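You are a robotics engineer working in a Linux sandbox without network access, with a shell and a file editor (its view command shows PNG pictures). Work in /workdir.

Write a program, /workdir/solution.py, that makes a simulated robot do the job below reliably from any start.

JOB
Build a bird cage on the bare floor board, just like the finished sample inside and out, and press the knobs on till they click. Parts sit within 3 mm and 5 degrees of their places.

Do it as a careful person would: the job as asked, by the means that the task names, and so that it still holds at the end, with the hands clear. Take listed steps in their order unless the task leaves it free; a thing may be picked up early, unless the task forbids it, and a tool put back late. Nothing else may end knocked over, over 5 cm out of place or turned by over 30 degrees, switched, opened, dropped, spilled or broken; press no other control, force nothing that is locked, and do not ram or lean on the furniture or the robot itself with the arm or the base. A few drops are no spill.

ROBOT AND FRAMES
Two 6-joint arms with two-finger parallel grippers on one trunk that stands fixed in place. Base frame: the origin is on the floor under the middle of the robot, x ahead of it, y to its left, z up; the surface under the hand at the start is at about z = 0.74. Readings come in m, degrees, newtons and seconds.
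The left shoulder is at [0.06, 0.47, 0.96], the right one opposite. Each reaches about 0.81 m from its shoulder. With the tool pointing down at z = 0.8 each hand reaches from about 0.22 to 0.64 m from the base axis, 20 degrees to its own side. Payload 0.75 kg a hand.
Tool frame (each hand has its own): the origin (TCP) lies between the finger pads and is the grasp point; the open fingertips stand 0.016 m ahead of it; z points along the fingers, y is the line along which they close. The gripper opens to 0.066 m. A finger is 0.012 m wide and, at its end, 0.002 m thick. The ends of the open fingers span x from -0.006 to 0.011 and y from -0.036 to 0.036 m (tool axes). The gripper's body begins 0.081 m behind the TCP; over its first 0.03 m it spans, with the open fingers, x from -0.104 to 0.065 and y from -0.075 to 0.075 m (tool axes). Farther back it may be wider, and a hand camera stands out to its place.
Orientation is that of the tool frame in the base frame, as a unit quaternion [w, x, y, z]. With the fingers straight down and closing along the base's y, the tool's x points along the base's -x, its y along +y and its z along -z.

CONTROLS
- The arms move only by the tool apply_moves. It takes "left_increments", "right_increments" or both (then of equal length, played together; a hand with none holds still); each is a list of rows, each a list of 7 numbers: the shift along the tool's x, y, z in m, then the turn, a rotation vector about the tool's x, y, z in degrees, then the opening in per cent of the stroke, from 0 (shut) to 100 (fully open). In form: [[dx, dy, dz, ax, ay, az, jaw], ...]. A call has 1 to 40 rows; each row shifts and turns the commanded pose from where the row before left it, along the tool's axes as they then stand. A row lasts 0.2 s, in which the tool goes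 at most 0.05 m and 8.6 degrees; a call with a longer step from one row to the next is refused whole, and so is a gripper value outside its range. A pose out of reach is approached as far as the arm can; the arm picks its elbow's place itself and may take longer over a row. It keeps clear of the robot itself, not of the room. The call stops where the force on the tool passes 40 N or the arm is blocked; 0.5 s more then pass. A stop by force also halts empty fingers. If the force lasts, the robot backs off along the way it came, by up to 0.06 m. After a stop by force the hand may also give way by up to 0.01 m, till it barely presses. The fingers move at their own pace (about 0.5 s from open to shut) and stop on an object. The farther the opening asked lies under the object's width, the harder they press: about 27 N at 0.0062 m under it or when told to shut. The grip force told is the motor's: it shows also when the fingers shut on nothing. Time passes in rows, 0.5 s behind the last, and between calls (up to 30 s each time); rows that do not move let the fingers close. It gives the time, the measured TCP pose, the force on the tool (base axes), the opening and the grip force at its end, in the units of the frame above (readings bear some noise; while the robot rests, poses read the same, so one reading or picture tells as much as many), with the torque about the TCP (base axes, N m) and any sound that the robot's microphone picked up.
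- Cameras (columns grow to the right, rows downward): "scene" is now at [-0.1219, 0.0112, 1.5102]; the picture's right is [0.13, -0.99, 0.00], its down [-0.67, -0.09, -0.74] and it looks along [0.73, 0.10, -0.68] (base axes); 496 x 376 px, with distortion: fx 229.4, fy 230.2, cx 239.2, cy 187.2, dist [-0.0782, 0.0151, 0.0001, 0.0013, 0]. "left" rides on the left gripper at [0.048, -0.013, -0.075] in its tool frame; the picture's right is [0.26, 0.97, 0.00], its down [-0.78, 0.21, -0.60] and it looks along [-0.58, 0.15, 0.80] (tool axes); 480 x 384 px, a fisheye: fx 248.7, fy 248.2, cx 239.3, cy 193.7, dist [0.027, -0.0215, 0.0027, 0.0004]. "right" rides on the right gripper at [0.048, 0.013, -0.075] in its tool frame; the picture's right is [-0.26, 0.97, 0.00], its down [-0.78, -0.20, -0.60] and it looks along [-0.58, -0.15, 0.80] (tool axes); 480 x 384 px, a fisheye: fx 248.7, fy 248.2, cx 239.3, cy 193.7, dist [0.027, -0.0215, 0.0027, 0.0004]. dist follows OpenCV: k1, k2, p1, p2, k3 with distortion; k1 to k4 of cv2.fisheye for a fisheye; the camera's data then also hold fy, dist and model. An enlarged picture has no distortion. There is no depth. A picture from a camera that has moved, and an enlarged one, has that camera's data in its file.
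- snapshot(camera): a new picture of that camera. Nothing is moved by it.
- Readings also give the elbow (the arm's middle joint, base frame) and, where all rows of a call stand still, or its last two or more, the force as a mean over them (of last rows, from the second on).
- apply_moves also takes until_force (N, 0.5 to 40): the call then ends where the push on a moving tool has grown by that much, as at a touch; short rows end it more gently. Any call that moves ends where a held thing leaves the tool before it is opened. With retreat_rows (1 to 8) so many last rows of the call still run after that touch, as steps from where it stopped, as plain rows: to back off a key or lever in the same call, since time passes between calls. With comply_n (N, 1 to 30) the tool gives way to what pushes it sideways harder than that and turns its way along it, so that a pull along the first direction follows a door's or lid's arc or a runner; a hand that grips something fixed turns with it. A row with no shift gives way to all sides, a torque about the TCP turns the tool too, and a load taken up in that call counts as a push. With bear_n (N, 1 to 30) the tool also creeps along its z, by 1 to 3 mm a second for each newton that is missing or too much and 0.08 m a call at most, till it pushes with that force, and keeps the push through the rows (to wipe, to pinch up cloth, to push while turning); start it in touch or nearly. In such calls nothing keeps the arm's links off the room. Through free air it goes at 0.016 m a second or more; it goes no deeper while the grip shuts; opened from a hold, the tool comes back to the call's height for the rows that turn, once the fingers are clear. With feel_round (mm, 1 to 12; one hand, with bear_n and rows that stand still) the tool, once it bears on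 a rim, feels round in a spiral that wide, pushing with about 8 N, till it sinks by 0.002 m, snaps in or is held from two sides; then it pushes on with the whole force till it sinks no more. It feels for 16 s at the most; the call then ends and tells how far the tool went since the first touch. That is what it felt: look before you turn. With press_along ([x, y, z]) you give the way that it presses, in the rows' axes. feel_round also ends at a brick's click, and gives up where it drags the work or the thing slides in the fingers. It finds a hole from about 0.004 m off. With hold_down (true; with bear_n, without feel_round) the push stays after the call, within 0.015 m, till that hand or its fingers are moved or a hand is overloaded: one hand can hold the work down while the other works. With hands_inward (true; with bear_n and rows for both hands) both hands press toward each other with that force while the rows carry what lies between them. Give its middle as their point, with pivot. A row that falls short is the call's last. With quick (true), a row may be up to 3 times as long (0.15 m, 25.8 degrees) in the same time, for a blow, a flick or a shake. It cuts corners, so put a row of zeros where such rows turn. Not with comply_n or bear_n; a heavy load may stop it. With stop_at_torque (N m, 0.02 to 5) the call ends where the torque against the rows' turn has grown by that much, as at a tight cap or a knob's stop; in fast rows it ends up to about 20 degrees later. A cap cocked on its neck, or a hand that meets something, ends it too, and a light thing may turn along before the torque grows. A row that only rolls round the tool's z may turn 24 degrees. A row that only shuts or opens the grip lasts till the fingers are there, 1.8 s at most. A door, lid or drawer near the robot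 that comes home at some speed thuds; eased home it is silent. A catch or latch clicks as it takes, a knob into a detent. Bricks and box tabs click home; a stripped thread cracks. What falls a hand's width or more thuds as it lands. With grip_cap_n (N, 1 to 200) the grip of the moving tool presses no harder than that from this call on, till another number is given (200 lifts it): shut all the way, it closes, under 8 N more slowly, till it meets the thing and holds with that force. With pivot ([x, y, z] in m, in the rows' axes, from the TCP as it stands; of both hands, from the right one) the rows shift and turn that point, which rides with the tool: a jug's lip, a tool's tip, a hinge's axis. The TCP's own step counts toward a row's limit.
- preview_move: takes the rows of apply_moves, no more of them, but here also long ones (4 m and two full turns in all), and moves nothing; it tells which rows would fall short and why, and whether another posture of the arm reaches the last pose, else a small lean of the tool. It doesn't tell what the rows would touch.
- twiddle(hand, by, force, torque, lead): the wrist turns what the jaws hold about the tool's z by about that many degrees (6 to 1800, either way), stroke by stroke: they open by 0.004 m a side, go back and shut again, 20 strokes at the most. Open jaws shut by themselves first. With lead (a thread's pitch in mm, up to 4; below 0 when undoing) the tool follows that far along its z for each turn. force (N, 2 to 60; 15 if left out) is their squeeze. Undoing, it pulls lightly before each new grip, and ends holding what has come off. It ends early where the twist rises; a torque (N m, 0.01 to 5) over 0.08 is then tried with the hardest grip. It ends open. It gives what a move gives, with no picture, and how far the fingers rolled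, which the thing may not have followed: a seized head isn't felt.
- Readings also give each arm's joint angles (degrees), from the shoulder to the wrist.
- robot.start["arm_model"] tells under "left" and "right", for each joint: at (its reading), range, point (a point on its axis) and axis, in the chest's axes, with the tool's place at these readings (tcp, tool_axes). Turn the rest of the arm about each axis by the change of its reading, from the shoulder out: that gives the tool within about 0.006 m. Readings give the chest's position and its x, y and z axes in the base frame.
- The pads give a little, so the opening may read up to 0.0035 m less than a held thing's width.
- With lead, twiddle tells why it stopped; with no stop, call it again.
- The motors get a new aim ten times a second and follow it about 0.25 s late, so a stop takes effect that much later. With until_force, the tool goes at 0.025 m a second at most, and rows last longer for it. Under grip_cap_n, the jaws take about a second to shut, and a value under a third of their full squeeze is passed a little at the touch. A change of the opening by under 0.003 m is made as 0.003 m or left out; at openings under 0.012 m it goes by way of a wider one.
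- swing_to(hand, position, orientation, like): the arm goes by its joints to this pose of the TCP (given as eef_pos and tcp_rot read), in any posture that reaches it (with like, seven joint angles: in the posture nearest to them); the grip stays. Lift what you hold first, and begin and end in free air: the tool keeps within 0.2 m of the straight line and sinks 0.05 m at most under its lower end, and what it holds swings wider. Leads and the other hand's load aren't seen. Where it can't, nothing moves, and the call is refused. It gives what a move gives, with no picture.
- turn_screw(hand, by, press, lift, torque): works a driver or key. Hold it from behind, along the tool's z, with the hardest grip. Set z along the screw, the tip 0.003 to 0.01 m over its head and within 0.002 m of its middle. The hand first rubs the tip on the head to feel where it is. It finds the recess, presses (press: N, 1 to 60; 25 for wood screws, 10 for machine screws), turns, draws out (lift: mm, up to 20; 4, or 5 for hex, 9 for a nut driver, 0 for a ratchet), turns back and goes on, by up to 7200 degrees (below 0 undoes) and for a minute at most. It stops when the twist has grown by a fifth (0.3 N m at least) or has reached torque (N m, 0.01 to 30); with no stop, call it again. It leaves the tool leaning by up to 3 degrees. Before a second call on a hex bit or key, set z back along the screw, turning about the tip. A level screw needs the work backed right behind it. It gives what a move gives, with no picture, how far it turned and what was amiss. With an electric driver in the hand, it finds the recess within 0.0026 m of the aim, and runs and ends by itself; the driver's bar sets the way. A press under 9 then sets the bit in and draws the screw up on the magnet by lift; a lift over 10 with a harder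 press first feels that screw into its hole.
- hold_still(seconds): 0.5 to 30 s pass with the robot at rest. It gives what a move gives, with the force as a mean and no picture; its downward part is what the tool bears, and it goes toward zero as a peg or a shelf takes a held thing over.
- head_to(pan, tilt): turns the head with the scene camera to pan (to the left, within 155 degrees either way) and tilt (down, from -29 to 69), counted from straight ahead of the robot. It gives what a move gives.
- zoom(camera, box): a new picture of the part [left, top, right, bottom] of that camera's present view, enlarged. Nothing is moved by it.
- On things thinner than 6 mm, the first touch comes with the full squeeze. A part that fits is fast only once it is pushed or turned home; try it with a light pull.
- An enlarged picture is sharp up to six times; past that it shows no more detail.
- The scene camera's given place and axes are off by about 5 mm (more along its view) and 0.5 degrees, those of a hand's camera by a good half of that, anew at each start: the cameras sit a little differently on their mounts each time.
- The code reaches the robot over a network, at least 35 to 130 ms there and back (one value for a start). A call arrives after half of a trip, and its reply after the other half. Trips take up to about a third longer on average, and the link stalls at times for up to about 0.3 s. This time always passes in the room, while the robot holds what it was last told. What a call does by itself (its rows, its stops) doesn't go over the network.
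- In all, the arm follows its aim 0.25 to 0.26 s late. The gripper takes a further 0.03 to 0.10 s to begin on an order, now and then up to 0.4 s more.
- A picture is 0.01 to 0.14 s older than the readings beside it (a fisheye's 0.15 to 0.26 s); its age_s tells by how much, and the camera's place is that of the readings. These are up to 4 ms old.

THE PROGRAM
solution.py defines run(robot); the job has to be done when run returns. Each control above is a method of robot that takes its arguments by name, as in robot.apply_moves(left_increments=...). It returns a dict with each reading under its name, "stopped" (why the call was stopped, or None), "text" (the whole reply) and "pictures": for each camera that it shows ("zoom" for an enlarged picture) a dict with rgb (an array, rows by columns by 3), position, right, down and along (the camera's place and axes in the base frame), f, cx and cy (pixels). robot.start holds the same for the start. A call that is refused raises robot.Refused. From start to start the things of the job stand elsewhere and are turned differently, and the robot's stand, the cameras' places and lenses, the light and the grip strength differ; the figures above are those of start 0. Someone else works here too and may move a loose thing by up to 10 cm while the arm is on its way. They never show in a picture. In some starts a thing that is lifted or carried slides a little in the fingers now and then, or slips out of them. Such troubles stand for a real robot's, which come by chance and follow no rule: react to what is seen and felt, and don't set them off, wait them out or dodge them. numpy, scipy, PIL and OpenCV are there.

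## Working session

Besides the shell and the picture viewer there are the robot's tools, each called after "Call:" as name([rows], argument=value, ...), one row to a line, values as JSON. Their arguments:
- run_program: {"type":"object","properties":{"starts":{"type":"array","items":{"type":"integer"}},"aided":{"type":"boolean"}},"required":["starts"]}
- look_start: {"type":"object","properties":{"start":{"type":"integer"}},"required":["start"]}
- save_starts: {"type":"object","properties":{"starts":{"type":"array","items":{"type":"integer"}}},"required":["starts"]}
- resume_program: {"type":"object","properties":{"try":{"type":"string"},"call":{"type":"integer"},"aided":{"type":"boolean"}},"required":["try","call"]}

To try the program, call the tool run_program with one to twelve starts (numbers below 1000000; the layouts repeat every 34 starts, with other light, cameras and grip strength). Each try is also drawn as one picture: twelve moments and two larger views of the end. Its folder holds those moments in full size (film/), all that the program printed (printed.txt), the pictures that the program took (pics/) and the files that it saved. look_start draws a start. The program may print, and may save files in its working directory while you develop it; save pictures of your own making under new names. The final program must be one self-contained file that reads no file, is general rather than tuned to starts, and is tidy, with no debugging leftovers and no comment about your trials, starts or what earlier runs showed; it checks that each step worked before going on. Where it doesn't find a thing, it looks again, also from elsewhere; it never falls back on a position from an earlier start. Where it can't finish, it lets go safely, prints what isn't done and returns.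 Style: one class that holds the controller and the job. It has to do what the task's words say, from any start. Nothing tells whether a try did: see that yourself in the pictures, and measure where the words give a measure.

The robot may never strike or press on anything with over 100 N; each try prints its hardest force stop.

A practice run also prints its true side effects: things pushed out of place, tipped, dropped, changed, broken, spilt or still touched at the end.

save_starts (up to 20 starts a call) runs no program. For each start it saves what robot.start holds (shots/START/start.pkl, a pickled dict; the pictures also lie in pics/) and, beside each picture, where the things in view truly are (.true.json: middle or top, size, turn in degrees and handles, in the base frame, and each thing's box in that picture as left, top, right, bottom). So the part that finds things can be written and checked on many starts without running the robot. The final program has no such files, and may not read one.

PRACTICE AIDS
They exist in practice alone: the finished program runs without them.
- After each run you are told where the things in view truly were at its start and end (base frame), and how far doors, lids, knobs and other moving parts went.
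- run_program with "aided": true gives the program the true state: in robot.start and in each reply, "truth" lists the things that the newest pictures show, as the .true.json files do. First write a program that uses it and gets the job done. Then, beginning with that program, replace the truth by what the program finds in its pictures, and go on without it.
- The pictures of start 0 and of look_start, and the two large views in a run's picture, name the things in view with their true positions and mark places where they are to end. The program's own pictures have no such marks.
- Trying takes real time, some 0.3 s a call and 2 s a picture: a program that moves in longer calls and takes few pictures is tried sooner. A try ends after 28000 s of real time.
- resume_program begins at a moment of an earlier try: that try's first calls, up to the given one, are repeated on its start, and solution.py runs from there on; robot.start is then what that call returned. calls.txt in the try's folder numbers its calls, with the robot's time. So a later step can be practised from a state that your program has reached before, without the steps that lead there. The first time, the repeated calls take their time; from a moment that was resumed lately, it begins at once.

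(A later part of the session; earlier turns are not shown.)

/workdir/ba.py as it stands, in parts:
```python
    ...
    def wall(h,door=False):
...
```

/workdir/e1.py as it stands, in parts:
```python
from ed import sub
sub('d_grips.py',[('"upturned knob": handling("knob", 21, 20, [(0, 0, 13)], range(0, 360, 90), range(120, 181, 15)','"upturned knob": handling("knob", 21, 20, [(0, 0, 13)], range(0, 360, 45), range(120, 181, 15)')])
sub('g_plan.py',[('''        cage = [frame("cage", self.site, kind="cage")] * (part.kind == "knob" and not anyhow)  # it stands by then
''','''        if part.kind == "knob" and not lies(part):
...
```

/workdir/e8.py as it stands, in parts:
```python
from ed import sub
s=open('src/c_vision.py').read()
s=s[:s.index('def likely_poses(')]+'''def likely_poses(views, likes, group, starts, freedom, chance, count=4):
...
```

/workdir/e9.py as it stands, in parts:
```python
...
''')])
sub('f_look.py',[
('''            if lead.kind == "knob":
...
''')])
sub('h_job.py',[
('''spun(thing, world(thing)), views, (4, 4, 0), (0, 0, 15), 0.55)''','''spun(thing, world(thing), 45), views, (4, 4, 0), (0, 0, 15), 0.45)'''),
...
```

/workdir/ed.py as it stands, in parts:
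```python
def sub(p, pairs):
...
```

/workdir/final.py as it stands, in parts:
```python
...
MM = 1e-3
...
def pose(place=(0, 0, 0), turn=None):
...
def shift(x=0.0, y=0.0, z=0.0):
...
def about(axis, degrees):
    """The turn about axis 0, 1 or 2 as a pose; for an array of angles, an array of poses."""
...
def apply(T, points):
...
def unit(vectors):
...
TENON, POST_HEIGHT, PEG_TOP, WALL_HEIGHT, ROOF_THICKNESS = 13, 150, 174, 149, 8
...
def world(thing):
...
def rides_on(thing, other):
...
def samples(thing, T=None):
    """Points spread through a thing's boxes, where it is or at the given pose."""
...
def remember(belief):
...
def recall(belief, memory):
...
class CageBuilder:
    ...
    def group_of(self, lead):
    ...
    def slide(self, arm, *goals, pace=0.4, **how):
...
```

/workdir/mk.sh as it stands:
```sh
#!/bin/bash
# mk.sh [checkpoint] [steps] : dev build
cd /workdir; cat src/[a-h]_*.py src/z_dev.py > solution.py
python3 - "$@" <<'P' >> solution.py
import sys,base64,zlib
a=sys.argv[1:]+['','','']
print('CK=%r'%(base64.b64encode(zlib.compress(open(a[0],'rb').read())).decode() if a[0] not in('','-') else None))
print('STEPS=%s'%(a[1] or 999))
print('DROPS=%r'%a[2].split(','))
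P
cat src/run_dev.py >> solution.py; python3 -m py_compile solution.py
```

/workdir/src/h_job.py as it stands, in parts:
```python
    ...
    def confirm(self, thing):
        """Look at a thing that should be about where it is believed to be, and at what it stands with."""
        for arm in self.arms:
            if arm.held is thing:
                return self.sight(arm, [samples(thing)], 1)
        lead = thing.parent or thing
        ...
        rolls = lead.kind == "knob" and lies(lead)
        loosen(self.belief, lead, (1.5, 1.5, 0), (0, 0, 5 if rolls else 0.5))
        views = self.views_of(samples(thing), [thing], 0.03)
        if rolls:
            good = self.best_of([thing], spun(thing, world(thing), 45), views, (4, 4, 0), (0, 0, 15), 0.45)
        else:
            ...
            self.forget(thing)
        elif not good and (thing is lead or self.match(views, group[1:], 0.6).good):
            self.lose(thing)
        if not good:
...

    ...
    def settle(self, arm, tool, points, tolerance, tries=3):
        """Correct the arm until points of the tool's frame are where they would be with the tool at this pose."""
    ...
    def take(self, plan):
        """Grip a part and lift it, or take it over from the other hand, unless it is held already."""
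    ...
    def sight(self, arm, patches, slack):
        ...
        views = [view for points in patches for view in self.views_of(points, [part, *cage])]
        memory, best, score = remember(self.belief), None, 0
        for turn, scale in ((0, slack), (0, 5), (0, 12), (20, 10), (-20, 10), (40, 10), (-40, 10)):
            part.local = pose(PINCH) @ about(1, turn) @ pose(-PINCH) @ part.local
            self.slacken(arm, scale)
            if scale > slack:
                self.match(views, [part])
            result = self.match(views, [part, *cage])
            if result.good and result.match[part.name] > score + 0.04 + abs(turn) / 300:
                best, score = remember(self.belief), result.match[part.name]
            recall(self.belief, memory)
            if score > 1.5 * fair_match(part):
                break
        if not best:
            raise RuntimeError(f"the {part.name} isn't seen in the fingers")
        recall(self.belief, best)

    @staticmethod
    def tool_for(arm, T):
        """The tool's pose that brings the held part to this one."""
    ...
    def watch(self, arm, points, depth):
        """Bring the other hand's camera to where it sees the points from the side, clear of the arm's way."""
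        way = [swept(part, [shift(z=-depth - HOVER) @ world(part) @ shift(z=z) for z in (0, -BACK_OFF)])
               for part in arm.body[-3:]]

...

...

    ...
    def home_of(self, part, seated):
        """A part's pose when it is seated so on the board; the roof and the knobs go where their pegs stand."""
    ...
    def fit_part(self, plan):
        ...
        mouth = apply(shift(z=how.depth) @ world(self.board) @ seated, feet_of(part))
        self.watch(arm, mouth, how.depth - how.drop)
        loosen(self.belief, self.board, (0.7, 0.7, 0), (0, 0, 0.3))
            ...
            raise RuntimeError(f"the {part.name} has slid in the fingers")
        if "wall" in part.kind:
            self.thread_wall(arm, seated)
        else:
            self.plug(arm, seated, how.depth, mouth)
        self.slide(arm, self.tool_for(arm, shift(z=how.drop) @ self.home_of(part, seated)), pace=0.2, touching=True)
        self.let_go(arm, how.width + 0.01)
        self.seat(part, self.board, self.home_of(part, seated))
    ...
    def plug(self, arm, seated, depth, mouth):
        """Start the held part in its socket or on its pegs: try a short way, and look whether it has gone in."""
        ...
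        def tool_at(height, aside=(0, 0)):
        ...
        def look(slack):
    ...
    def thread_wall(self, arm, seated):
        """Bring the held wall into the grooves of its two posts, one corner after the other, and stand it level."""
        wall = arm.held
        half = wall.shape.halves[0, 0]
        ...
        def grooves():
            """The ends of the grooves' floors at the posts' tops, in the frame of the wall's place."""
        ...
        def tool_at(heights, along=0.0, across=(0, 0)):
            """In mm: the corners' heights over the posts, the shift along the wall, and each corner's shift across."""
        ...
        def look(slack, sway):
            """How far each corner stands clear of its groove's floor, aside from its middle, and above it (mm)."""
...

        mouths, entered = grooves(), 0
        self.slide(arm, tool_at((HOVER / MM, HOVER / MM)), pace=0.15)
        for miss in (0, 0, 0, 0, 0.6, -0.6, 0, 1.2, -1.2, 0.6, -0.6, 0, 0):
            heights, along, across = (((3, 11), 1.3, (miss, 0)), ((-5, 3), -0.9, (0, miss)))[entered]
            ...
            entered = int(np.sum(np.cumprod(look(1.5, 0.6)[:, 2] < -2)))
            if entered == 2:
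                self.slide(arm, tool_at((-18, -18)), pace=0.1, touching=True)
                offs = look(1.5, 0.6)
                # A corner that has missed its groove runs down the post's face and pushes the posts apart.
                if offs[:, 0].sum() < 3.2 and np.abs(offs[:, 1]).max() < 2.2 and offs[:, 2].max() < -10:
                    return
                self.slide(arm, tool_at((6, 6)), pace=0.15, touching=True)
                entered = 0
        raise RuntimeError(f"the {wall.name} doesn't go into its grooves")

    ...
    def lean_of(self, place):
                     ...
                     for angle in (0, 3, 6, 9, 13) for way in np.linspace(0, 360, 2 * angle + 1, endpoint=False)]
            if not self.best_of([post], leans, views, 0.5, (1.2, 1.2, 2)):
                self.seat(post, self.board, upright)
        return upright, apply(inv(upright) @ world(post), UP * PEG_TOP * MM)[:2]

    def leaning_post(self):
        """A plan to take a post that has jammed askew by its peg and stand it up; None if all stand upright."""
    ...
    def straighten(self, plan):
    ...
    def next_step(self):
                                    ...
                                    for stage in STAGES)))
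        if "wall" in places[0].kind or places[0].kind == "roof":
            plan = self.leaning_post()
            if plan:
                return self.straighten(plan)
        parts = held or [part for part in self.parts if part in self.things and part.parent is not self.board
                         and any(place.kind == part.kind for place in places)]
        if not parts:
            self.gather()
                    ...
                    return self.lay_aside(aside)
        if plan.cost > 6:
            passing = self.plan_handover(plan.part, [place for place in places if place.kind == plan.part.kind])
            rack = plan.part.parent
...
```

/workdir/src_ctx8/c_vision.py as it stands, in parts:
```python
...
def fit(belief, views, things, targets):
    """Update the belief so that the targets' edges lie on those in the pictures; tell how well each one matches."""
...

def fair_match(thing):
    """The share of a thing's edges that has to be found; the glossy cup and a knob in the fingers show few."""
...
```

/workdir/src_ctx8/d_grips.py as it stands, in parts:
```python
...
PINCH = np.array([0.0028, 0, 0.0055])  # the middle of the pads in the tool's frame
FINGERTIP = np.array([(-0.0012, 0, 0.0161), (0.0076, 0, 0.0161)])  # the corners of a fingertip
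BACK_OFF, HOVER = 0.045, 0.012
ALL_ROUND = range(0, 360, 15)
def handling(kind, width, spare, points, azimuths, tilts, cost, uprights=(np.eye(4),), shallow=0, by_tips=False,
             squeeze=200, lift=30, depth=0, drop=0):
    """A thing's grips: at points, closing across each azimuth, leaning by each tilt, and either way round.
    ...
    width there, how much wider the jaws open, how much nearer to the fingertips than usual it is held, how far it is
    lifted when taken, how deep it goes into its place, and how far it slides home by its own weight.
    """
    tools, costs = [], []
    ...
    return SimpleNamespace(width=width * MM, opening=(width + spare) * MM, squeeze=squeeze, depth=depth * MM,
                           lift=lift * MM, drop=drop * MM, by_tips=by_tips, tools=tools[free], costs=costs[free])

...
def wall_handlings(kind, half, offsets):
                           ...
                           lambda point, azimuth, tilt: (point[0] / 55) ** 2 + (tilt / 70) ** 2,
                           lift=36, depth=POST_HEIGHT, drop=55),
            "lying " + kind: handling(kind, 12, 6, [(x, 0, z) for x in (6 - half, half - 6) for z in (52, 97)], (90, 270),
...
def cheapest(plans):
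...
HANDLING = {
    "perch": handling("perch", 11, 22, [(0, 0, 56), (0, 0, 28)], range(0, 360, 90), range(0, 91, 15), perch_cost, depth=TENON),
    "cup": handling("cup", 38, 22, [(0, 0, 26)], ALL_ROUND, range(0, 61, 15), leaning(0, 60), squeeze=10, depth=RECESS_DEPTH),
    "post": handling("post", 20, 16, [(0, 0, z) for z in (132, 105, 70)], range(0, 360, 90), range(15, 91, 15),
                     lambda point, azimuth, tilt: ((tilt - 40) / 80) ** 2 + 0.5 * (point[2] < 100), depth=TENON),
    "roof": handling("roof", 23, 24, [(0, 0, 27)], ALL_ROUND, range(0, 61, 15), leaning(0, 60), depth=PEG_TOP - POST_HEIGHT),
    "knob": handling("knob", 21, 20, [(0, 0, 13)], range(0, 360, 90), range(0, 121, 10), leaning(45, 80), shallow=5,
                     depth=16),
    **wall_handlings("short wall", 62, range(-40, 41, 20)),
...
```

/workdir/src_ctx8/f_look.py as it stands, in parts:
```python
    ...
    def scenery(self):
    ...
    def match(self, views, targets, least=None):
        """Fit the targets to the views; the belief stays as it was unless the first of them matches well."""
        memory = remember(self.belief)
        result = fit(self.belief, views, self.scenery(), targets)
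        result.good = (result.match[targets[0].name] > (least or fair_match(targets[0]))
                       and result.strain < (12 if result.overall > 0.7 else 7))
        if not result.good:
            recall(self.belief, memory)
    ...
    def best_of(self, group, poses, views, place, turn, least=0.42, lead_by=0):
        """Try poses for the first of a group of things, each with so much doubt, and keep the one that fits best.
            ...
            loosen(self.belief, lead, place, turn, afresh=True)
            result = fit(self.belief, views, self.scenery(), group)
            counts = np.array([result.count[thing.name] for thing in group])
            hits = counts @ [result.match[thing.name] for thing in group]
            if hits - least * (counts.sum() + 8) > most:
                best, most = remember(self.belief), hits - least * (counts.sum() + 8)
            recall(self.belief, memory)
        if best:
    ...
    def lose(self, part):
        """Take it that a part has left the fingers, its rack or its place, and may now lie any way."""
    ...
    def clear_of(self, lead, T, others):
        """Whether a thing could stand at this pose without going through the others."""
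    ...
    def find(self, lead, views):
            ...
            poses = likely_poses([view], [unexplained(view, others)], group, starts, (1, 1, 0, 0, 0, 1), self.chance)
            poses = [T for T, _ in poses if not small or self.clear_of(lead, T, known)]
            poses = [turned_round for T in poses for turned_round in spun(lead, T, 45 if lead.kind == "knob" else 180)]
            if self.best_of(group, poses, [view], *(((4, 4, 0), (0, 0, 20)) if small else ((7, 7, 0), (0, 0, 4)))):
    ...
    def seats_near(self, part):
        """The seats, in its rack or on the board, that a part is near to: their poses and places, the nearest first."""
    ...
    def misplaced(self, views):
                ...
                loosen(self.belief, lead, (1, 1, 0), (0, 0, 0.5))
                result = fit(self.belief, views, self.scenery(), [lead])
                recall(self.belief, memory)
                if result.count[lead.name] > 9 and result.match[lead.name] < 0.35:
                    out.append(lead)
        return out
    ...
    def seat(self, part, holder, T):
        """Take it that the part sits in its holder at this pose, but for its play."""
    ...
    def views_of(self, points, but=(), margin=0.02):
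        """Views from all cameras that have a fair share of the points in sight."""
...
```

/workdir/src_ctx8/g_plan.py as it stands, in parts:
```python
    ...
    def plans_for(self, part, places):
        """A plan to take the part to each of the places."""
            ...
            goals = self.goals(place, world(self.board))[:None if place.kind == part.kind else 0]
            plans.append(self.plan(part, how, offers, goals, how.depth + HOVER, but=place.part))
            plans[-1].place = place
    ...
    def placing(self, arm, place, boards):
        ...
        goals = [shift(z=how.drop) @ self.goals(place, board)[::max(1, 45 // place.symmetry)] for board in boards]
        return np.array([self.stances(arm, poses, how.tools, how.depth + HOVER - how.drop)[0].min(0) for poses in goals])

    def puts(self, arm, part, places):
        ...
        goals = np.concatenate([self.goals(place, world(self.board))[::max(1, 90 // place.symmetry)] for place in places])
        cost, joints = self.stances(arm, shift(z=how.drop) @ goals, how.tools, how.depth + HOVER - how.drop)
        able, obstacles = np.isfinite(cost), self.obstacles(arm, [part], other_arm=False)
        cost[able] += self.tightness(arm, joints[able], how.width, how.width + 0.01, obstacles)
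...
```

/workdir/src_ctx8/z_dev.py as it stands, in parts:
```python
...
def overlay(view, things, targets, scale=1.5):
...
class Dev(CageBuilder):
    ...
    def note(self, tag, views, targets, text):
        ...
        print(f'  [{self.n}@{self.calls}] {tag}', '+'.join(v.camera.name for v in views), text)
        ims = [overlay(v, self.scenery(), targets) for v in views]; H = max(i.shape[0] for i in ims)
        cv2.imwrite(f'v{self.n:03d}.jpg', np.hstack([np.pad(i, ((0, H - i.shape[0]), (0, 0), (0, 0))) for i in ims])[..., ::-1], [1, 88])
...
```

```bash
cd /workdir; cat > e10.py <<'E'
from ed import sub
sub('c_vision.py',[('''def fair_match(thing):''','''def tally(result, things):
    """How many of the things' marks a fit has laid on edges, and how many marks there are."""
    counts = np.array([result.count[thing.name] for thing in things])
    return counts @ [result.match[thing.name] for thing in things], counts.sum()


def fair_match(thing):''')])
sub('f_look.py',[
('''        """Fit the targets to the views; the belief stays as it was unless the first of them matches well."""
''','''        """Fit the targets to the views; the belief stays as it was unless the first, with its riders, matches well."""
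'''),
('''        result.good = (result.match[targets[0].name] > (least or fair_match(targets[0]))
                       and result.strain < (12 if result.overall > 0.7 else 7))
''','''        hits, count = tally(result, [thing for thing in targets if rides_on(thing, targets[0])])
        result.good = hits > (least or fair_match(targets[0])) * count and result.strain < (12 if result.overall > 0.7 else 7)
'''),
('''            result = fit(self.belief, views, self.scenery(), group)
            counts = np.array([result.count[thing.name] for thing in group])
            hits = counts @ [result.match[thing.name] for thing in group]
            if hits - least * (counts.sum() + 8) > most:
                best, most = remember(self.belief), hits - least * (counts.sum() + 8)
''','''            hits, count = tally(fit(self.belief, views, self.scenery(), group), group)
            if hits - least * (count + 8) > most:
                best, most = remember(self.belief), hits - least * (count + 8)
'''),
('''            poses = [T for T, _ in poses if not small or self.clear_of(lead, T, known)]
''','''            poses = [T for T, _ in poses if self.clear_of(lead, T, known)] if small else [world(lead), *(T for T, _ in poses)]
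'''),
('''                result = fit(self.belief, views, self.scenery(), [lead])
                recall(self.belief, memory)
                if result.count[lead.name] > 9 and result.match[lead.name] < 0.35:
''','''                group = [thing for thing in self.group_of(lead) if thing in self.things]
                hits, count = tally(fit(self.belief, views, self.scenery(), group), group)
                recall(self.belief, memory)
                print("   audit", lead.name, round(hits / (count + 1e-9), 2), count)
                if count > 9 and hits < (0.42 if len(group) > 1 else 0.35) * count:
'''),
])
sub('d_grips.py',[
('BACK_OFF, HOVER = 0.045, 0.012','BACK_OFF = 0.045'),
('squeeze=200, lift=30, depth=0, drop=0):','squeeze=200, lift=30, hover=26, depth=0, drop=0):'),
('''    lifted when taken, how deep it goes into its place, and how far it slides home by its own weight.
''','''    lifted when taken, how high over its place it is first held, how deep it goes in, and how far it slides home by its
    own weight.
'''),
('''lift=lift * MM, drop=drop * MM, by_tips=by_tips, tools=tools[free], costs=costs[free])''',
 '''lift=lift * MM, hover=hover * MM, drop=drop * MM, by_tips=by_tips, tools=tools[free],
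                           costs=costs[free])'''),
('lift=36, depth=POST_HEIGHT, drop=55)','lift=46, hover=12, depth=POST_HEIGHT, drop=55)'),
('''range(0, 91, 15), perch_cost, depth=TENON),''','''range(0, 91, 15), perch_cost,
                      lift=40, depth=TENON),'''),
('''+ 0.5 * (point[2] < 100), depth=TENON),''','''+ 0.5 * (point[2] < 100), lift=40,
                     depth=TENON),'''),
('''shallow=5,
                     depth=16),''','''shallow=5,
                     hover=16, depth=16),'''),
])
sub('g_plan.py',[
('goals, how.depth + HOVER, but=place.part))','goals, how.depth + how.hover, but=place.part))'),
('''how.tools, how.depth + HOVER - how.drop)[0].min(0) for poses''','''how.tools, how.depth + how.hover - how.drop)[0].min(0) for poses'''),
('''goals, how.tools, how.depth + HOVER - how.drop)
''','''goals, how.tools, how.depth + how.hover - how.drop)
'''),
])
sub('h_job.py',[
('''        views = self.views_of(samples(thing), [thing], 0.03)
        if rolls:''','''        views = self.views_of(samples(thing), group if thing is lead else [thing], 0.03)
        if rolls:'''),
('''        elif not good and (thing is lead or self.match(views, group[1:], 0.6).good):
''','''        elif not good and (lead in (thing, self.board) or self.match(views, group[1:], 0.6).good):
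'''),
('''        memory, best, score = remember(self.belief), None, 0
        for turn, scale in ((0, slack), (0, 5), (0, 12), (20, 10), (-20, 10), (40, 10), (-40, 10)):
            part.local = pose(PINCH) @ about(1, turn) @ pose(-PINCH) @ part.local
''','''        memory, best, score = remember(self.belief), None, 0
        down = unit(-world(arm.tool)[2, :3] * (1, 0, 1)) * MM
        for sunk, turn, scale in ((0, 0, slack), (0, 0, 5), (7, 0, 4), (14, 0, 4), (21, 0, 4), (0, 0, 12),
                                  (0, 20, 10), (0, -20, 10), (0, 40, 10), (0, -40, 10)):
            part.local = pose(PINCH + sunk * down) @ about(1, turn) @ pose(-PINCH) @ part.local
'''),
('''                best, score = remember(self.belief), result.match[part.name]
            recall(self.belief, memory)
            if score > 1.5 * fair_match(part):
                break
        if not best:
            raise RuntimeError(f"the {part.name} isn't seen in the fingers")
        recall(self.belief, best)
''','''                best, score, (hits, count) = remember(self.belief), result.match[part.name], tally(result, cage)
            recall(self.belief, memory)
            if score > (1.5 if scale > 10 or turn else 1.8) * fair_match(part):
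                break
        if not best:
            raise RuntimeError(f"the {part.name} isn't seen in the fingers")
        if hits < 0.35 * count - 30:
            raise RuntimeError("the board isn't where it was")
        recall(self.belief, best)
'''),
('''shift(z=-depth - HOVER) @ world(part)''','''shift(z=-depth) @ world(part)'''),
('self.watch(arm, mouth, how.depth - how.drop)','self.watch(arm, mouth, how.hover + how.depth - how.drop)'),
('''        self.slide(arm, tool_at((HOVER / MM, HOVER / MM)), pace=0.15)
''','''        self.slide(arm, tool_at((12, 12)), pace=0.15)
'''),
('''        """Bring the held wall into the grooves of its two posts, one corner after the other, and stand it level."""
''','''        """Bring the held wall into the grooves of its two posts, one corner after the other, and lower it level."""
'''),
('''            if entered == 2:
                self.slide(arm, tool_at((-18, -18)), pace=0.1, touching=True)
                offs = look(1.5, 0.6)
                # A corner that has missed its groove runs down the post's face and pushes the posts apart.
                if offs[:, 0].sum() < 3.2 and np.abs(offs[:, 1]).max() < 2.2 and offs[:, 2].max() < -10:
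                    return
                self.slide(arm, tool_at((6, 6)), pace=0.15, touching=True)
                entered = 0
''','''            if entered == 2:
                if all(lowered(depth) for depth in (18, 55, 95)):
                    return
                self.slide(arm, tool_at((6, 6)), pace=0.15, touching=True)
                entered = 0
'''),
('''        mouths, entered = grooves(), 0
''','''        def lowered(depth):
            """Lower the wall, and look: a corner that has left its groove runs down the post and pushes it aside."""
            self.slide(arm, tool_at((-depth, -depth)), pace=0.1 + depth / 900, touching=True)
            if depth > 20:
                self.settle(arm, tool_at((-depth, -depth)), apply(wall.local, feet), 0.001, 2)
            offs = look(1.5, 0.6 + depth / 100)
            return offs[:, 0].sum() < 3 + depth / 60 and np.abs(offs[:, 1]).max() < 2 + depth / 50 and offs[:, 2].max() < 10 - depth

        mouths, entered = grooves(), 0
'''),
('''        if "wall" in part.kind:
            self.thread_wall(arm, seated)
        else:
            self.plug(arm, seated, how.depth, mouth)
        self.slide(arm, self.tool_for(arm, shift(z=how.drop) @ self.home_of(part, seated)), pace=0.2, touching=True)
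''','''        if "wall" in part.kind:
            self.thread_wall(arm, seated)
        else:
            self.plug(arm, seated, how.depth, mouth)
            self.slide(arm, self.tool_for(arm, self.home_of(part, seated)), pace=0.2, touching=True)
'''),
('''            if not self.best_of([post], leans, views, 0.5, (1.2, 1.2, 2)):
                self.seat(post, self.board, upright)
''','''            if not self.best_of([post], leans, views, 0.5, (1.2, 1.2, 2), lead_by=12):
                self.lose(post)
                raise RuntimeError(f"the {post.name} isn't seen in its place")
'''),
('''        if "wall" in places[0].kind or places[0].kind == "roof":
            plan = self.leaning_post()
            if plan:
                return self.straighten(plan)
        parts = held or [part for part in self.parts if part in self.things and part.parent is not self.board
                         and any(place.kind == part.kind for place in places)]
''','''        parts = [part for part in self.parts if part in self.things and part.parent is not self.board
                 and any(place.kind == part.kind for place in places)]
        parts = [part for part in parts if part in held] or parts
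        if "wall" in places[0].kind or places[0].kind == "roof":
            # A part that has stuck on its way in may be what holds the posts askew.
            stuck = [part for part in parts if part.parent is None and any(place for _, place in self.seats_near(part))]
            plan = cheapest(plan for part in stuck for plan in self.plans_for(part, places))
            if np.isfinite(plan.cost):
                return self.take(plan)
            plan = self.leaning_post()
            if plan:
                return self.straighten(plan)
'''),
])
sub('z_dev.py',[('''        ims = [overlay(v, self.scenery(), targets) for v in views]; H''','''        if not views: return
        ims = [overlay(v, self.scenery(), targets) for v in views]; H''')])
E
python3 e10.py; grep -n HOVER src/*.py; ./mk.sh runs/028_start131/ck273.pkl 3; grep -n "^== " runs/028_start131/printed.txt | head -14; grep -n "^== " runs/028_start146/printed.txt | head -16
```

```text
32:== @42 t=81 aside cup right cost 1.1 tilt 15 to [ 551.29 -496.36  740.  ]
36:== @58 t=133 aside knob 1 right cost 3.0 tilt 0 to [ 544.51 -326.44  750.5 ]
40:== @74 t=162 pull board left cost 1.8 tilt 30 width 30 to [426.82 -15.11] 91
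44:== @91 t=197 pull board left cost 0.1 tilt 0 width 55 to [420. -25.] 90
48:== @108 t=215 fit cup right cost 2.0 tilt 15 to [416.64  23.83 748.  ]
56:== @139 t=256 fit post 2/postR right cost 0.3 tilt 30 to [349.42  81.06 760.  ]
64:== @176 t=305 fit post 3/postR right cost 0.1 tilt 30 to [ 345.54 -134.94  760.  ]
74:== @206 t=339 fit post 4/postR right cost 0.7 tilt 60 to [485.02  78.74 760.  ]
82:== @243 t=379 fit perch 1/postR right cost 0.0 tilt 0 to [414.84 -73.28 760.  ]
114:== @276 t=423 fit post 5/postR right cost 0.1 tilt 15 to [ 482.12 -138.17  760.  ]
185:== @340 t=519 fit short wall 1/wallR left cost 0.3 tilt 20 to [410.78  84.18 760.  ]
212:== @404 straighten post 3/postR right 0.1
225:== @425 straighten post 3/postR right 0.2
238:== @444 straighten post 2/postR left 0.4
31:== @42 t=67 pull board left cost 3.2 tilt 30 width 30 to [420.76  88.76] -89
35:== @56 t=119 aside knob 1 right cost 2.4 tilt 0 to [ 426.01 -467.86  750.5 ]
39:== @74 t=158 pull board right cost 8.3 tilt 30 width 55 to [415.3   76.24] -31
43:== @89 t=188 pull board right cost 11.1 tilt 30 width 55 to [419.83  78.34] -23
47:== @103 t=203 pull board right cost 13.5 tilt 40 width 55 to [426.04  82.29] -18
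51:== @117 t=218 pull board left cost 5.5 tilt 30 width 55 to [460.  50.] -0
55:== @135 t=245 fit cup right cost 3.8 tilt 45 to [510.23  50.89 748.  ]
65:== @162 t=291 fit post 2/postR left cost 3.4 tilt 75 to [566.53 121.56 760.  ]
79:== @225 t=347 fit post 3/postR right cost 0.5 tilt 30 to [351.36 122.44 760.  ]
87:== @265 t=398 fit post 5/postR right cost 0.9 tilt 60 to [565.  -16.7 760. ]
98:== @308 t=455 fit perch 1/postR right cost 0.4 tilt 30 to [412.66  53.39 760.  ]
157:== @363 t=530 fit post 4/postR right cost 0.1 tilt 15 to [349.04 -13.39 760.  ]
171:== @407 t=584 fit short wall 2/wallR left cost 0.1 tilt 10 to [350.19  54.56 760.  ]
194:== @469 [145] fallen short wall 2/wallR [350.58  58.05 839.43] up [ 0.08 -0.02  1.  ]
203:== @475 straighten post 3/postR left 0.8
214:== @493 straighten post 3/postR left 0.8
```

```bash
cd /workdir; cat > e10.py <<'E'
from ed import sub
sub('h_job.py',[
('''                if all(lowered(depth) for depth in (18, 55, 95)):
                    return
''','''                if lowered(18):
                    if lowered(55) and lowered(95):
                        return
                    break
'''),
('''        if plan.cost > 6:
            passing''','''        if plan.cost > 6 and all(part is plan.part for part in held):
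            passing'''),
])
E
python3 e10.py; ./mk.sh runs/028_start131/ck273.pkl 3; sed -n 114,150p runs/028_start131/printed.txt | cut -c1-190
```

```text
== @276 t=423 fit post 5/postR right cost 0.1 tilt 15 to [ 482.12 -138.17  760.  ]
  [91@281] match scene+right ok post 5/postR:0.80/368 postR:0.93/425 all 0.86 strain 2.3 moved [ 0.2   0.5  -0.01] [ 0.04  0.02 -0.09] 0.1s
   jaws @283 0 -> 19.0
  [92@289] match scene+left+right ok post 5/postR:0.60/542 board:0.89/410 perch 1/postR:0.93/93 all 0.75 strain 4.9 moved [-4.5  -6.09  0.17] [-2.66  2.16 -0.96] 0.2s
  [93@296] match scene+left+right+scene+left+right BAD post 5/postR:0.14/1067 board:0.86/1234 perch 1/postR:0.70/466 all 0.57 strain 6.7 moved [0. 0. 0.] [0. 0. 0.] 0.5s
  [94@296] match scene+left+right+scene+left+right ok post 5/postR:0.51/1020 all 0.51 strain 3.6 moved [-4.08 -9.32 -0.16] [-4.16  2.76 -0.43] 0.3s
  [95@296] match scene+left+right+scene+left+right ok post 5/postR:0.52/1027 board:0.87/1291 perch 1/postR:0.68/457 all 0.71 strain 6.6 moved [-0.18  0.05  0.31] [ 0.03  0.08 -0.07] 0.5s
  [96@296] match scene+left+right+scene+left+right ok post 5/postR:0.52/1050 all 0.52 strain 1.7 moved [-4.19 -9.77 -4.89] [-4.19  2.71 -0.38] 0.3s
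  [97@296] match scene+left+right+scene+left+right ok post 5/postR:0.52/1048 board:0.87/1287 perch 1/postR:0.67/457 all 0.71 strain 6.6 moved [-0.2   0.09  0.39] [ 0.04  0.09 -0.08] 0.5s
  [98@296] match scene+left+right+scene+left+right BAD post 5/postR:0.38/1063 all 0.38 strain 2.6 moved [0. 0. 0.] [0. 0. 0.] 0.3s
  [99@296] match scene+left+right+scene+left+right ok post 5/postR:0.58/1067 board:0.87/1277 perch 1/postR:0.67/459 all 0.73 strain 7.1 moved [ 39.24  -9.57 -15.85] [ -4.25 -16.6   -0.61] 0.
  [100@296] match scene+left+right+scene+left+right BAD post 5/postR:0.16/910 all 0.16 strain 2.2 moved [0. 0. 0.] [0. 0. 0.] 0.3s
  [101@296] match scene+left+right+scene+left+right BAD post 5/postR:0.16/931 board:0.85/1328 perch 1/postR:0.70/465 all 0.60 strain 7.1 moved [0. 0. 0.] [0. 0. 0.] 0.6s
  [102@296] match scene+left+right+scene+left+right BAD post 5/postR:0.29/1038 all 0.29 strain 5.4 moved [0. 0. 0.] [0. 0. 0.] 0.3s
  [103@296] match scene+left+right+scene+left+right BAD post 5/postR:0.31/1007 board:0.88/1093 perch 1/postR:0.71/466 all 0.64 strain 7.3 moved [0. 0. 0.] [0. 0. 0.] 0.6s
  [104@296] match scene+left+right+scene+left+right BAD post 5/postR:0.11/768 all 0.11 strain 2.5 moved [0. 0. 0.] [0. 0. 0.] 0.2s
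  [105@296] match scene+left+right+scene+left+right BAD post 5/postR:0.12/581 board:0.85/1324 perch 1/postR:0.70/465 all 0.65 strain 6.8 moved [0. 0. 0.] [0. 0. 0.] 0.5s
  [106@306] match scene+left+right+scene+left+right BAD post 5/postR:0.12/1077 board:0.81/1179 perch 1/postR:0.86/458 all 0.56 strain 7.1 moved [0. 0. 0.] [0. 0. 0.] 0.5s
  [107@306] match scene+left+right+scene+left+right ok post 5/postR:0.54/1028 all 0.53 strain 4.8 moved [ -9.03 -12.62  -1.91] [-5.31  3.7  -0.64] 0.3s
  [108@306] match scene+left+right+scene+left+right ok post 5/postR:0.54/1028 board:0.82/1282 perch 1/postR:0.87/461 all 0.72 strain 6.7 moved [ 0.32 -0.15 -0.17] [-0.06 -0.1   0.16] 0.4s
  [109@306] match scene+left+right+scene+left+right ok post 5/postR:0.55/1034 all 0.54 strain 2.6 moved [ -9.02 -12.78  -2.97] [-5.33  3.63 -0.96] 0.3s
  [110@306] match scene+left+right+scene+left+right ok post 5/postR:0.53/1025 board:0.83/1286 perch 1/postR:0.87/459 all 0.72 strain 6.8 moved [ 0.3  -0.14 -0.35] [-0.05 -0.08  0.25] 0.5s
  [111@306] match scene+left+right+scene+left+right ok post 5/postR:0.63/933 all 0.63 strain 4.3 moved [ 35.92 -12.   -17.03] [ -5.19 -16.73  -1.42] 0.3s
  [112@306] match scene+left+right+scene+left+right ok post 5/postR:0.60/928 board:0.86/1224 perch 1/postR:0.87/467 all 0.76 strain 6.8 moved [ 0.2  -0.05 -0.27] [ 0.03  0.04 -0.09] 0.5s
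  [113@306] match scene+left+right+scene+left+right BAD post 5/postR:0.12/968 all 0.12 strain 2.8 moved [0. 0. 0.] [0. 0. 0.] 0.3s
  [114@306] match scene+left+right+scene+left+right BAD post 5/postR:0.18/931 board:0.80/1344 perch 1/postR:0.87/457 all 0.61 strain 7.6 moved [0. 0. 0.] [0. 0. 0.] 0.6s
  [115@306] match scene+left+right+scene+left+right BAD post 5/postR:0.27/1040 all 0.27 strain 5.0 moved [0. 0. 0.] [0. 0. 0.] 0.3s
  [116@306] match scene+left+right+scene+left+right BAD post 5/postR:0.17/1051 board:0.79/1136 perch 1/postR:0.86/457 all 0.57 strain 7.0 moved [0. 0. 0.] [0. 0. 0.] 0.5s
  [117@306] match scene+left+right+scene+left+right BAD post 5/postR:0.13/823 all 0.13 strain 1.9 moved [0. 0. 0.] [0. 0. 0.] 0.2s
  [118@306] match scene+left+right+scene+left+right BAD post 5/postR:0.10/574 board:0.80/1344 perch 1/postR:0.87/458 all 0.65 strain 7.1 moved [0. 0. 0.] [0. 0. 0.] 0.5s
   plug off -2.7 [21.53  0.34  9.49] [-2.43 -5.35 -0.45] tool [ 6.26 -8.45  3.  ]
  [119@314] match scene+left+right+scene+left+right BAD post 5/postR:0.22/1090 board:0.14/1018 perch 1/postR:0.00/447 all 0.14 strain 1.3 moved [0. 0. 0.] [0. 0. 0.] 0.4s
  [120@314] match scene+left+right+scene+left+right ok post 5/postR:0.57/989 all 0.57 strain 1.5 moved [ 0.74  3.78 -0.99] [ 1.6  -0.25  0.37] 0.2s
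  [121@314] match scene+left+right+scene+left+right ok post 5/postR:0.56/990 board:0.12/946 perch 1/postR:0.00/447 all 0.27 strain 0.6 moved [ 0.03  0.   -0.07] [0.   0.01 0.06] 0.4s
  [122@314] match scene+left+right+scene+left+right ok post 5/postR:0.55/1088 all 0.55 strain 0.9 moved [0.64 3.75 3.04] [ 1.62 -0.12  0.38] 0.2s
  [123@314] match scene+left+right+scene+left+right ok post 5/postR:0.54/1086 board:0.13/991 perch 1/postR:0.01/446 all 0.26 strain 0.4 moved [ 0.02  0.   -0.1 ] [0.   0.01 0.04] 0.4s
  [124@314] match scene+left+right+scene+left+right ok post 5/postR:0.59/991 all 0.58 strain 3.0 moved [ 46.63   6.92 -16.09] [  1.57 -20.87  -5.87] 0.2s
```

Call:
resume_program(try="028_start131", call=273)

```text
start 131: the program ran to its end; ended at 614 s after 128 calls; force stops 0; side effects: none; picture: runs/030_start131/film.png
truly, at the start (base frame, m): cage floor board middle [0.579, 0.041, 0.75], turned 91.0 degrees; cage post middle [0.435, -0.259, 0.84], turned -89.0 degrees; cage post middle [0.436, -0.309, 0.84], turned -89.0 degrees; cage post middle [0.437, -0.359, 0.84], turned -89.0 degrees; cage post middle [0.438, -0.409, 0.84], turned -89.0 degrees; short cage wall middle [0.494, 0.27, 0.822], turned -84.0 degrees; short cage wall middle [0.563, 0.277, 0.822], turned -84.0 degrees; cage door wall middle [0.633, 0.285, 0.822], turned -84.0 degrees; long cage wall middle [0.703, 0.293, 0.822], turned -84.0 degrees; bird perch middle [0.434, -0.209, 0.788], turned -89.0 degrees; seed cup middle [0.532, -0.129, 0.756], turned -106.0 degrees; cage roof middle [0.705, -0.318, 0.76], turned -78.0 degrees; corner knob middle [0.437, 0.166, 0.75], turned -169.0 degrees; corner knob middle [0.396, 0.28, 0.75], turned -128.0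 degrees; corner knob middle [0.403, -0.019, 0.75], turned 168.0 degrees; corner knob middle [0.362, -0.393, 0.75], turned 4.0 degrees
truly, at the end (base frame, m): cage floor board middle [0.427, -0.032, 0.75], turned 89.0 degrees; cage post middle [0.352, 0.077, 0.84], turned 89.0 degrees; cage post middle [0.357, -0.146, 0.842], turned -91.0 degrees; cage post middle [0.488, 0.075, 0.84], turned 89.0 degrees; cage post middle [0.485, -0.141, 0.84], turned -89.0 degrees; short cage wall middle [0.494, 0.27, 0.822], turned -84.0 degrees; short cage wall middle [0.421, 0.076, 0.834], turned -1.0 degrees; cage door wall middle [0.633, 0.285, 0.822], turned -84.0 degrees; long cage wall middle [0.703, 0.293, 0.822], turned -84.0 degrees; bird perch middle [0.418, -0.077, 0.788], turned -91.0 degrees; seed cup middle [0.42, 0.021, 0.762], turned -94.0 degrees; cage roof middle [0.705, -0.318, 0.76], turned -78.0 degrees; corner knob middle [0.437, 0.166, 0.75], turned -169.0 degrees; corner knob middle [0.396, 0.28, 0.75], turned -128.0 degrees; corner knob middle [0.541, -0.341, 0.75], turned 159.0 degrees; corner knob middle [0.362, -0.393, 0.75], turned 4.0 degrees
 0.0s
  [204@390] best_of scene post 3/postR n=1 worth 0.00 at [ 345.17 -134.97  841.52] -92 0.0s
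  [205@390] best_of scene post 3/postR n=67 worth 67.91 at [ 333.92 -131.87  841.18] -93 2.6s
  [206@391] best_of scene post 5/postR n=1 worth 11.93 at [ 481.48 -137.78  840.52] -91 0.0s
  [207@392] best_of scene post 4/postR n=1 worth 4.56 at [485.29  78.17 840.5 ] 89 0.0s
   leans [  0.2   -0.01  -6.62 -25.19   0.47  -0.12  -0.59   0.2 ]
== @392 straighten post 3/postR right 0.0
  [208@396] match scene+right ok post 3/postR:0.41/523 board:0.77/400 perch 1/postR:0.80/207 all 0.62 strain 2.1 moved [-0.24 -0.02  0.  ] [ 0.19  0.53 -0.9 ] 0.2s
   jaws @398 0 -> 0.0
END 7 clicked 0 fails 0 cpu 69
```

```bash
cd /workdir; grep -v "audit" runs/030_start131/printed.txt | grep -v '^ *$' | cut -c1-170 | awk 'NR<=24 || !/match/' | head -70; grep audit runs/030_start131/printed.txt | tr -s ' \n' ' '
```

```text
== @276 t=423 fit post 5/postR right cost 0.1 tilt 15 to [ 482.12 -138.17  760.  ]
  [91@281] match scene+right ok post 5/postR:0.81/367 postR:0.93/426 all 0.87 strain 2.2 moved [ 0.23  0.5  -0.01] [ 0.04  0.01 -0.1 ] 0.1s
   jaws @283 0 -> 19.0
  [92@289] match scene+left+right ok post 5/postR:0.58/521 board:0.89/353 perch 1/postR:0.90/86 all 0.74 strain 3.3 moved [-0.34  0.19 -0.73] [ 0.17  0.7  -0.73] 0.3s
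  [93@289] match scene+left+right ok post 5/postR:0.60/538 all 0.59 strain 1.9 moved [-1.74  0.33 -0.7 ] [ 0.24  1.05 -1.98] 0.1s
  [94@289] match scene+left+right ok post 5/postR:0.64/533 board:0.89/350 perch 1/postR:0.92/86 all 0.77 strain 2.7 moved [ 0.88 -0.16 -0.74] [ 0.04  0.   -0.17] 0.3s
  [95@289] match scene+left+right ok post 5/postR:0.63/523 all 0.62 strain 2.3 moved [-0.1  -0.15 -3.04] [-0.05 -0.07 -1.79] 0.1s
  [96@289] match scene+left+right ok post 5/postR:0.67/529 board:0.91/341 perch 1/postR:0.92/86 all 0.79 strain 2.7 moved [ 0.93 -0.19 -0.78] [ 0.03 -0.   -0.1 ] 0.2s
  [97@289] match scene+left+right ok post 5/postR:0.66/516 all 0.66 strain 2.2 moved [ 0.11 -0.17  2.89] [ 0.02  0.12 -1.45] 0.1s
  [98@289] match scene+left+right ok post 5/postR:0.67/528 board:0.92/337 perch 1/postR:0.90/84 all 0.78 strain 2.6 moved [ 0.86 -0.18 -0.27] [-0.02 -0.09 -0.13] 0.2s
  [99@289] match scene+left+right ok post 5/postR:0.56/514 all 0.56 strain 2.0 moved [-1.16  0.01  0.65] [-0.07 -0.14 -1.64] 0.1s
  [100@289] match scene+left+right ok post 5/postR:0.60/519 board:0.93/283 perch 1/postR:0.90/85 all 0.75 strain 2.5 moved [ 0.79 -0.13 -0.41] [ 0.02 -0.02 -0.2 ] 0.2s
  [101@289] match scene+left+right ok post 5/postR:0.63/532 all 0.62 strain 2.0 moved [-1.51  0.12 -4.37] [ 0.12  0.64 -3.55] 0.2s
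  [102@289] match scene+left+right ok post 5/postR:0.65/527 board:0.91/345 perch 1/postR:0.89/88 all 0.77 strain 2.9 moved [ 0.92 -0.17 -0.4 ] [ 0.01 -0.08 -0.12] 0.3s
  [103@296] match scene+left+right+scene+left+right BAD post 5/postR:0.57/1138 board:0.78/823 perch 1/postR:0.61/482 all 0.66 strain 8.3 moved [0. 0. 0.] [0. 0. 0.] 0.5s
  [104@296] match scene+left+right+scene+left+right ok post 5/postR:0.53/1132 all 0.53 strain 1.5 moved [ 1.08 -0.26  0.78] [-0.2  -0.68  1.43] 0.3s
  [105@296] match scene+left+right+scene+left+right BAD post 5/postR:0.55/1127 board:0.74/898 perch 1/postR:0.61/484 all 0.64 strain 8.2 moved [0. 0. 0.] [0. 0. 0.] 0.5s
  [106@296] match scene+left+right+scene+left+right ok post 5/postR:0.56/1196 all 0.56 strain 1.7 moved [ 2.39 -0.19 -3.25] [-0.13 -0.9   0.39] 0.3s
  [107@296] match scene+left+right+scene+left+right BAD post 5/postR:0.55/1195 board:0.82/787 perch 1/postR:0.61/485 all 0.66 strain 8.8 moved [0. 0. 0.] [0. 0. 0.] 0.5s
  [108@296] match scene+left+right+scene+left+right ok post 5/postR:0.61/1119 all 0.61 strain 1.8 moved [0.57 0.17 3.09] [ 0.04 -0.08 -0.1 ] 0.3s
  [109@296] match scene+left+right+scene+left+right ok post 5/postR:0.64/1114 board:0.90/661 perch 1/postR:0.60/488 all 0.71 strain 8.6 moved [-0.25  0.14  0.36] [-0.02 -
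  [110@296] match scene+left+right+scene+left+right ok post 5/postR:0.60/1110 all 0.60 strain 1.4 moved [ 0.93  0.14 -0.43] [-0.06 -0.5  -0.03] 0.3s
  [111@296] match scene+left+right+scene+left+right BAD post 5/postR:0.60/1117 board:0.92/608 perch 1/postR:0.61/484 all 0.69 strain 8.2 moved [0. 0. 0.] [0. 0. 0.] 0.5s
  [112@296] match scene+left+right+scene+left+right ok post 5/postR:0.55/1130 all 0.55 strain 1.1 moved [ 1.21 -0.31 -1.83] [-0.25 -0.85  1.48] 0.3s
   plug off -6.7 [-0.5  -1.39  6.32] [-0.13  0.14  0.27] tool [-1.04  0.17  0.31]
  [127@318] best_of scene post 2/postR n=1 worth 25.19 at [349.46  80.72 840.51] 90 0.0s
  [128@319] best_of scene post 3/postR n=1 worth 0.00 at [ 345.53 -135.06  840.51] -91 0.0s
  [129@319] best_of scene post 3/postR n=67 worth 68.00 at [ 345.13 -134.98  841.54] -92 3.4s
  [130@320] best_of scene post 5/postR n=1 worth 14.07 at [ 481.54 -137.85  840.52] -91 0.0s
  [131@321] best_of scene post 4/postR n=1 worth 15.21 at [485.31  78.09 840.5 ] 89 0.0s
   leans [ 0.03 -0.07 -1.01 -0.77  0.17  0.04 -0.21  0.19]
== @321 t=494 fit short wall 2/wallR left cost 0.3 tilt 20 to [417.41  79.44 760.  ]
   jaws @327 0 -> 4.8
   corners [ 2.13 -0.3   3.47 -0.7  -0.44 12.27] posts [-0.4   0.02  0.11  0.53]
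   corners [ 0.69 -0.91 -6.16  0.64 -1.69  1.22] posts [-0.02 -0.48 -0.02 -0.24]
   corners [ 0.64 -0.34 -5.78  2.25 -0.57  1.74] posts [-1.3  -0.13  0.25 -0.34]
   corners [  1.14  -0.16 -11.2    2.05  -0.48  -3.15] posts [-1.43 -0.1   0.14  0.07]
   corners [  0.48  -0.08 -18.84   1.87  -0.34 -18.94] posts [-0.89 -0.14  0.07  0.04]
   corners [  0.79   0.43 -55.1    1.66  -0.18 -55.19] posts [-0.93  0.15  0.13 -0.04]
   corners [  0.24  -0.03 -95.44   1.5    0.19 -96.42] posts [ 0.09 -0.34  0.43 -0.81]
  [203@389] best_of scene post 2/postR n=1 worth 32.34 at [349.39  81.03 840.5 ] 90 0.0s
  [204@390] best_of scene post 3/postR n=1 worth 0.00 at [ 345.17 -134.97  841.52] -92 0.0s
  [205@390] best_of scene post 3/postR n=67 worth 67.91 at [ 333.92 -131.87  841.18] -93 2.6s
  [206@391] best_of scene post 5/postR n=1 worth 11.93 at [ 481.48 -137.78  840.52] -91 0.0s
  [207@392] best_of scene post 4/postR n=1 worth 4.56 at [485.29  78.17 840.5 ] 89 0.0s
   leans [  0.2   -0.01  -6.62 -25.19   0.47  -0.12  -0.59   0.2 ]
== @392 straighten post 3/postR right 0.0
   jaws @398 0 -> 0.0
END 7 clicked 0 fails 0 cpu 69
 audit board 0.87 979 audit post rack 0.94 387 audit wall rack 0.83 1915 audit roof 0.81 29 audit board 0.84 1183 audit post rack 0.98 307 audit wall rack 0.82 1562 audit roof 0.9 391 audit board 0.87 2573 audit post rack 0.96 310 audit wall rack 0.82 1093 audit roof 0.91 645 
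```

```bash
cd /workdir; cat mont.py; python3 mont.py runs/030_start131/v092.jpg runs/030_start131/v129.jpg runs/030_start131/v205.jpg runs/030_start131/v208.jpg 2>&1 | tail -2; grep -n "post 3" runs/028_start131/printed.txt | head -12 | cut -c1-170
```

```text
import sys
from PIL import Image
import numpy as np
def mont(files,out,cols=3,scale=1):
    ims=[Image.open(f).convert('RGB') if isinstance(f,str) else Image.fromarray(f) for f in files]
    w=max(i.width for i in ims);h=max(i.height for i in ims)
    rows=(len(ims)+cols-1)//cols
    M=Image.new('RGB',(w*min(cols,len(ims)),h*rows))
    for k,i in enumerate(ims): M.paste(i,((k%cols)*w,(k//cols)*h))
    if scale!=1: M=M.resize((int(M.width*scale),int(M.height*scale)),Image.LANCZOS)
    M.save(out)
if __name__=='__main__':
    mont(sys.argv[4:],sys.argv[1],int(sys.argv[2]),float(sys.argv[3]))
                                  ~~~^^^^^^^^^^^^^
ValueError: invalid literal for int() with base 10: 'runs/030_start131/v129.jpg'
64:== @176 t=305 fit post 3/postR right cost 0.1 tilt 30 to [ 345.54 -134.94  760.  ]
65:  [50@181] match scene+right ok post 3/postR:0.66/355 postR:0.86/418 perch 1/postR:0.94/136 all 0.81 strain 4.3 moved [-0.3   0.11 -0.  ] [0.   0.09 0.41] 0.3s
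67:  [51@187] match scene+right ok post 3/postR:0.69/415 board:0.86/226 post 2/postR:0.91/91 all 0.72 strain 1.8 moved [-0.1  -0.85 -1.11] [-0.45 -0.04 -0.26] 0.2s
68:  [52@192] match scene+right+scene+right ok post 3/postR:0.58/609 board:0.91/378 post 2/postR:0.00/0 all 0.69 strain 1.6 moved [0.33 0.02 0.13] [-0.   -0.16 -0.09] 0.3
69:  [53@192] match scene+right+scene+right ok post 3/postR:0.62/595 all 0.61 strain 1.3 moved [-2.03  0.75 -0.26] [0.26 0.79 0.48] 0.2s
70:  [54@192] match scene+right+scene+right ok post 3/postR:0.63/600 board:0.91/372 post 2/postR:0.00/0 all 0.71 strain 1.2 moved [-0.12  0.05 -0.01] [0.02 0.04 0.06] 0.3
71:  [55@198] match scene+right+scene+right ok post 3/postR:0.65/592 board:0.94/336 post 2/postR:0.00/0 all 0.73 strain 1.4 moved [ 0.08 -0.12  0.31] [-0.01  0.1  -0.09] 
73:  [56@203] match scene+right ok post 3/postR:0.73/383 board:0.87/383 post 2/postR:0.00/0 all 0.78 strain 1.2 moved [ 0.07  0.   -0.01] [-0.07  0.01  0.97] 0.2s
178:  [150@338] best_of scene post 3/postR n=1 worth 0.00 at [ 352.82 -134.55  840.53] -87 0.0s
179:  [151@338] best_of scene post 3/postR n=67 worth 0.00 at [ 352.82 -134.55  840.53] -87 2.3s
205:  [168@402] best_of scene post 3/postR n=1 worth 0.00 at [ 352.95 -129.75  840.5 ] -86 0.0s
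206:  [169@402] best_of scene post 3/postR n=67 worth 13.50 at [ 353.   -125.78  840.37] -88 2.5s
```

```bash
cd /workdir; python3 mont.py m.png 2 0.75 runs/030_start131/v092.jpg runs/030_start131/v129.jpg runs/030_start131/v205.jpg runs/030_start131/v208.jpg; python3 -c "
from PIL import Image;print(Image.open('m.png').size)"
```

```text
(3276, 1080)
```

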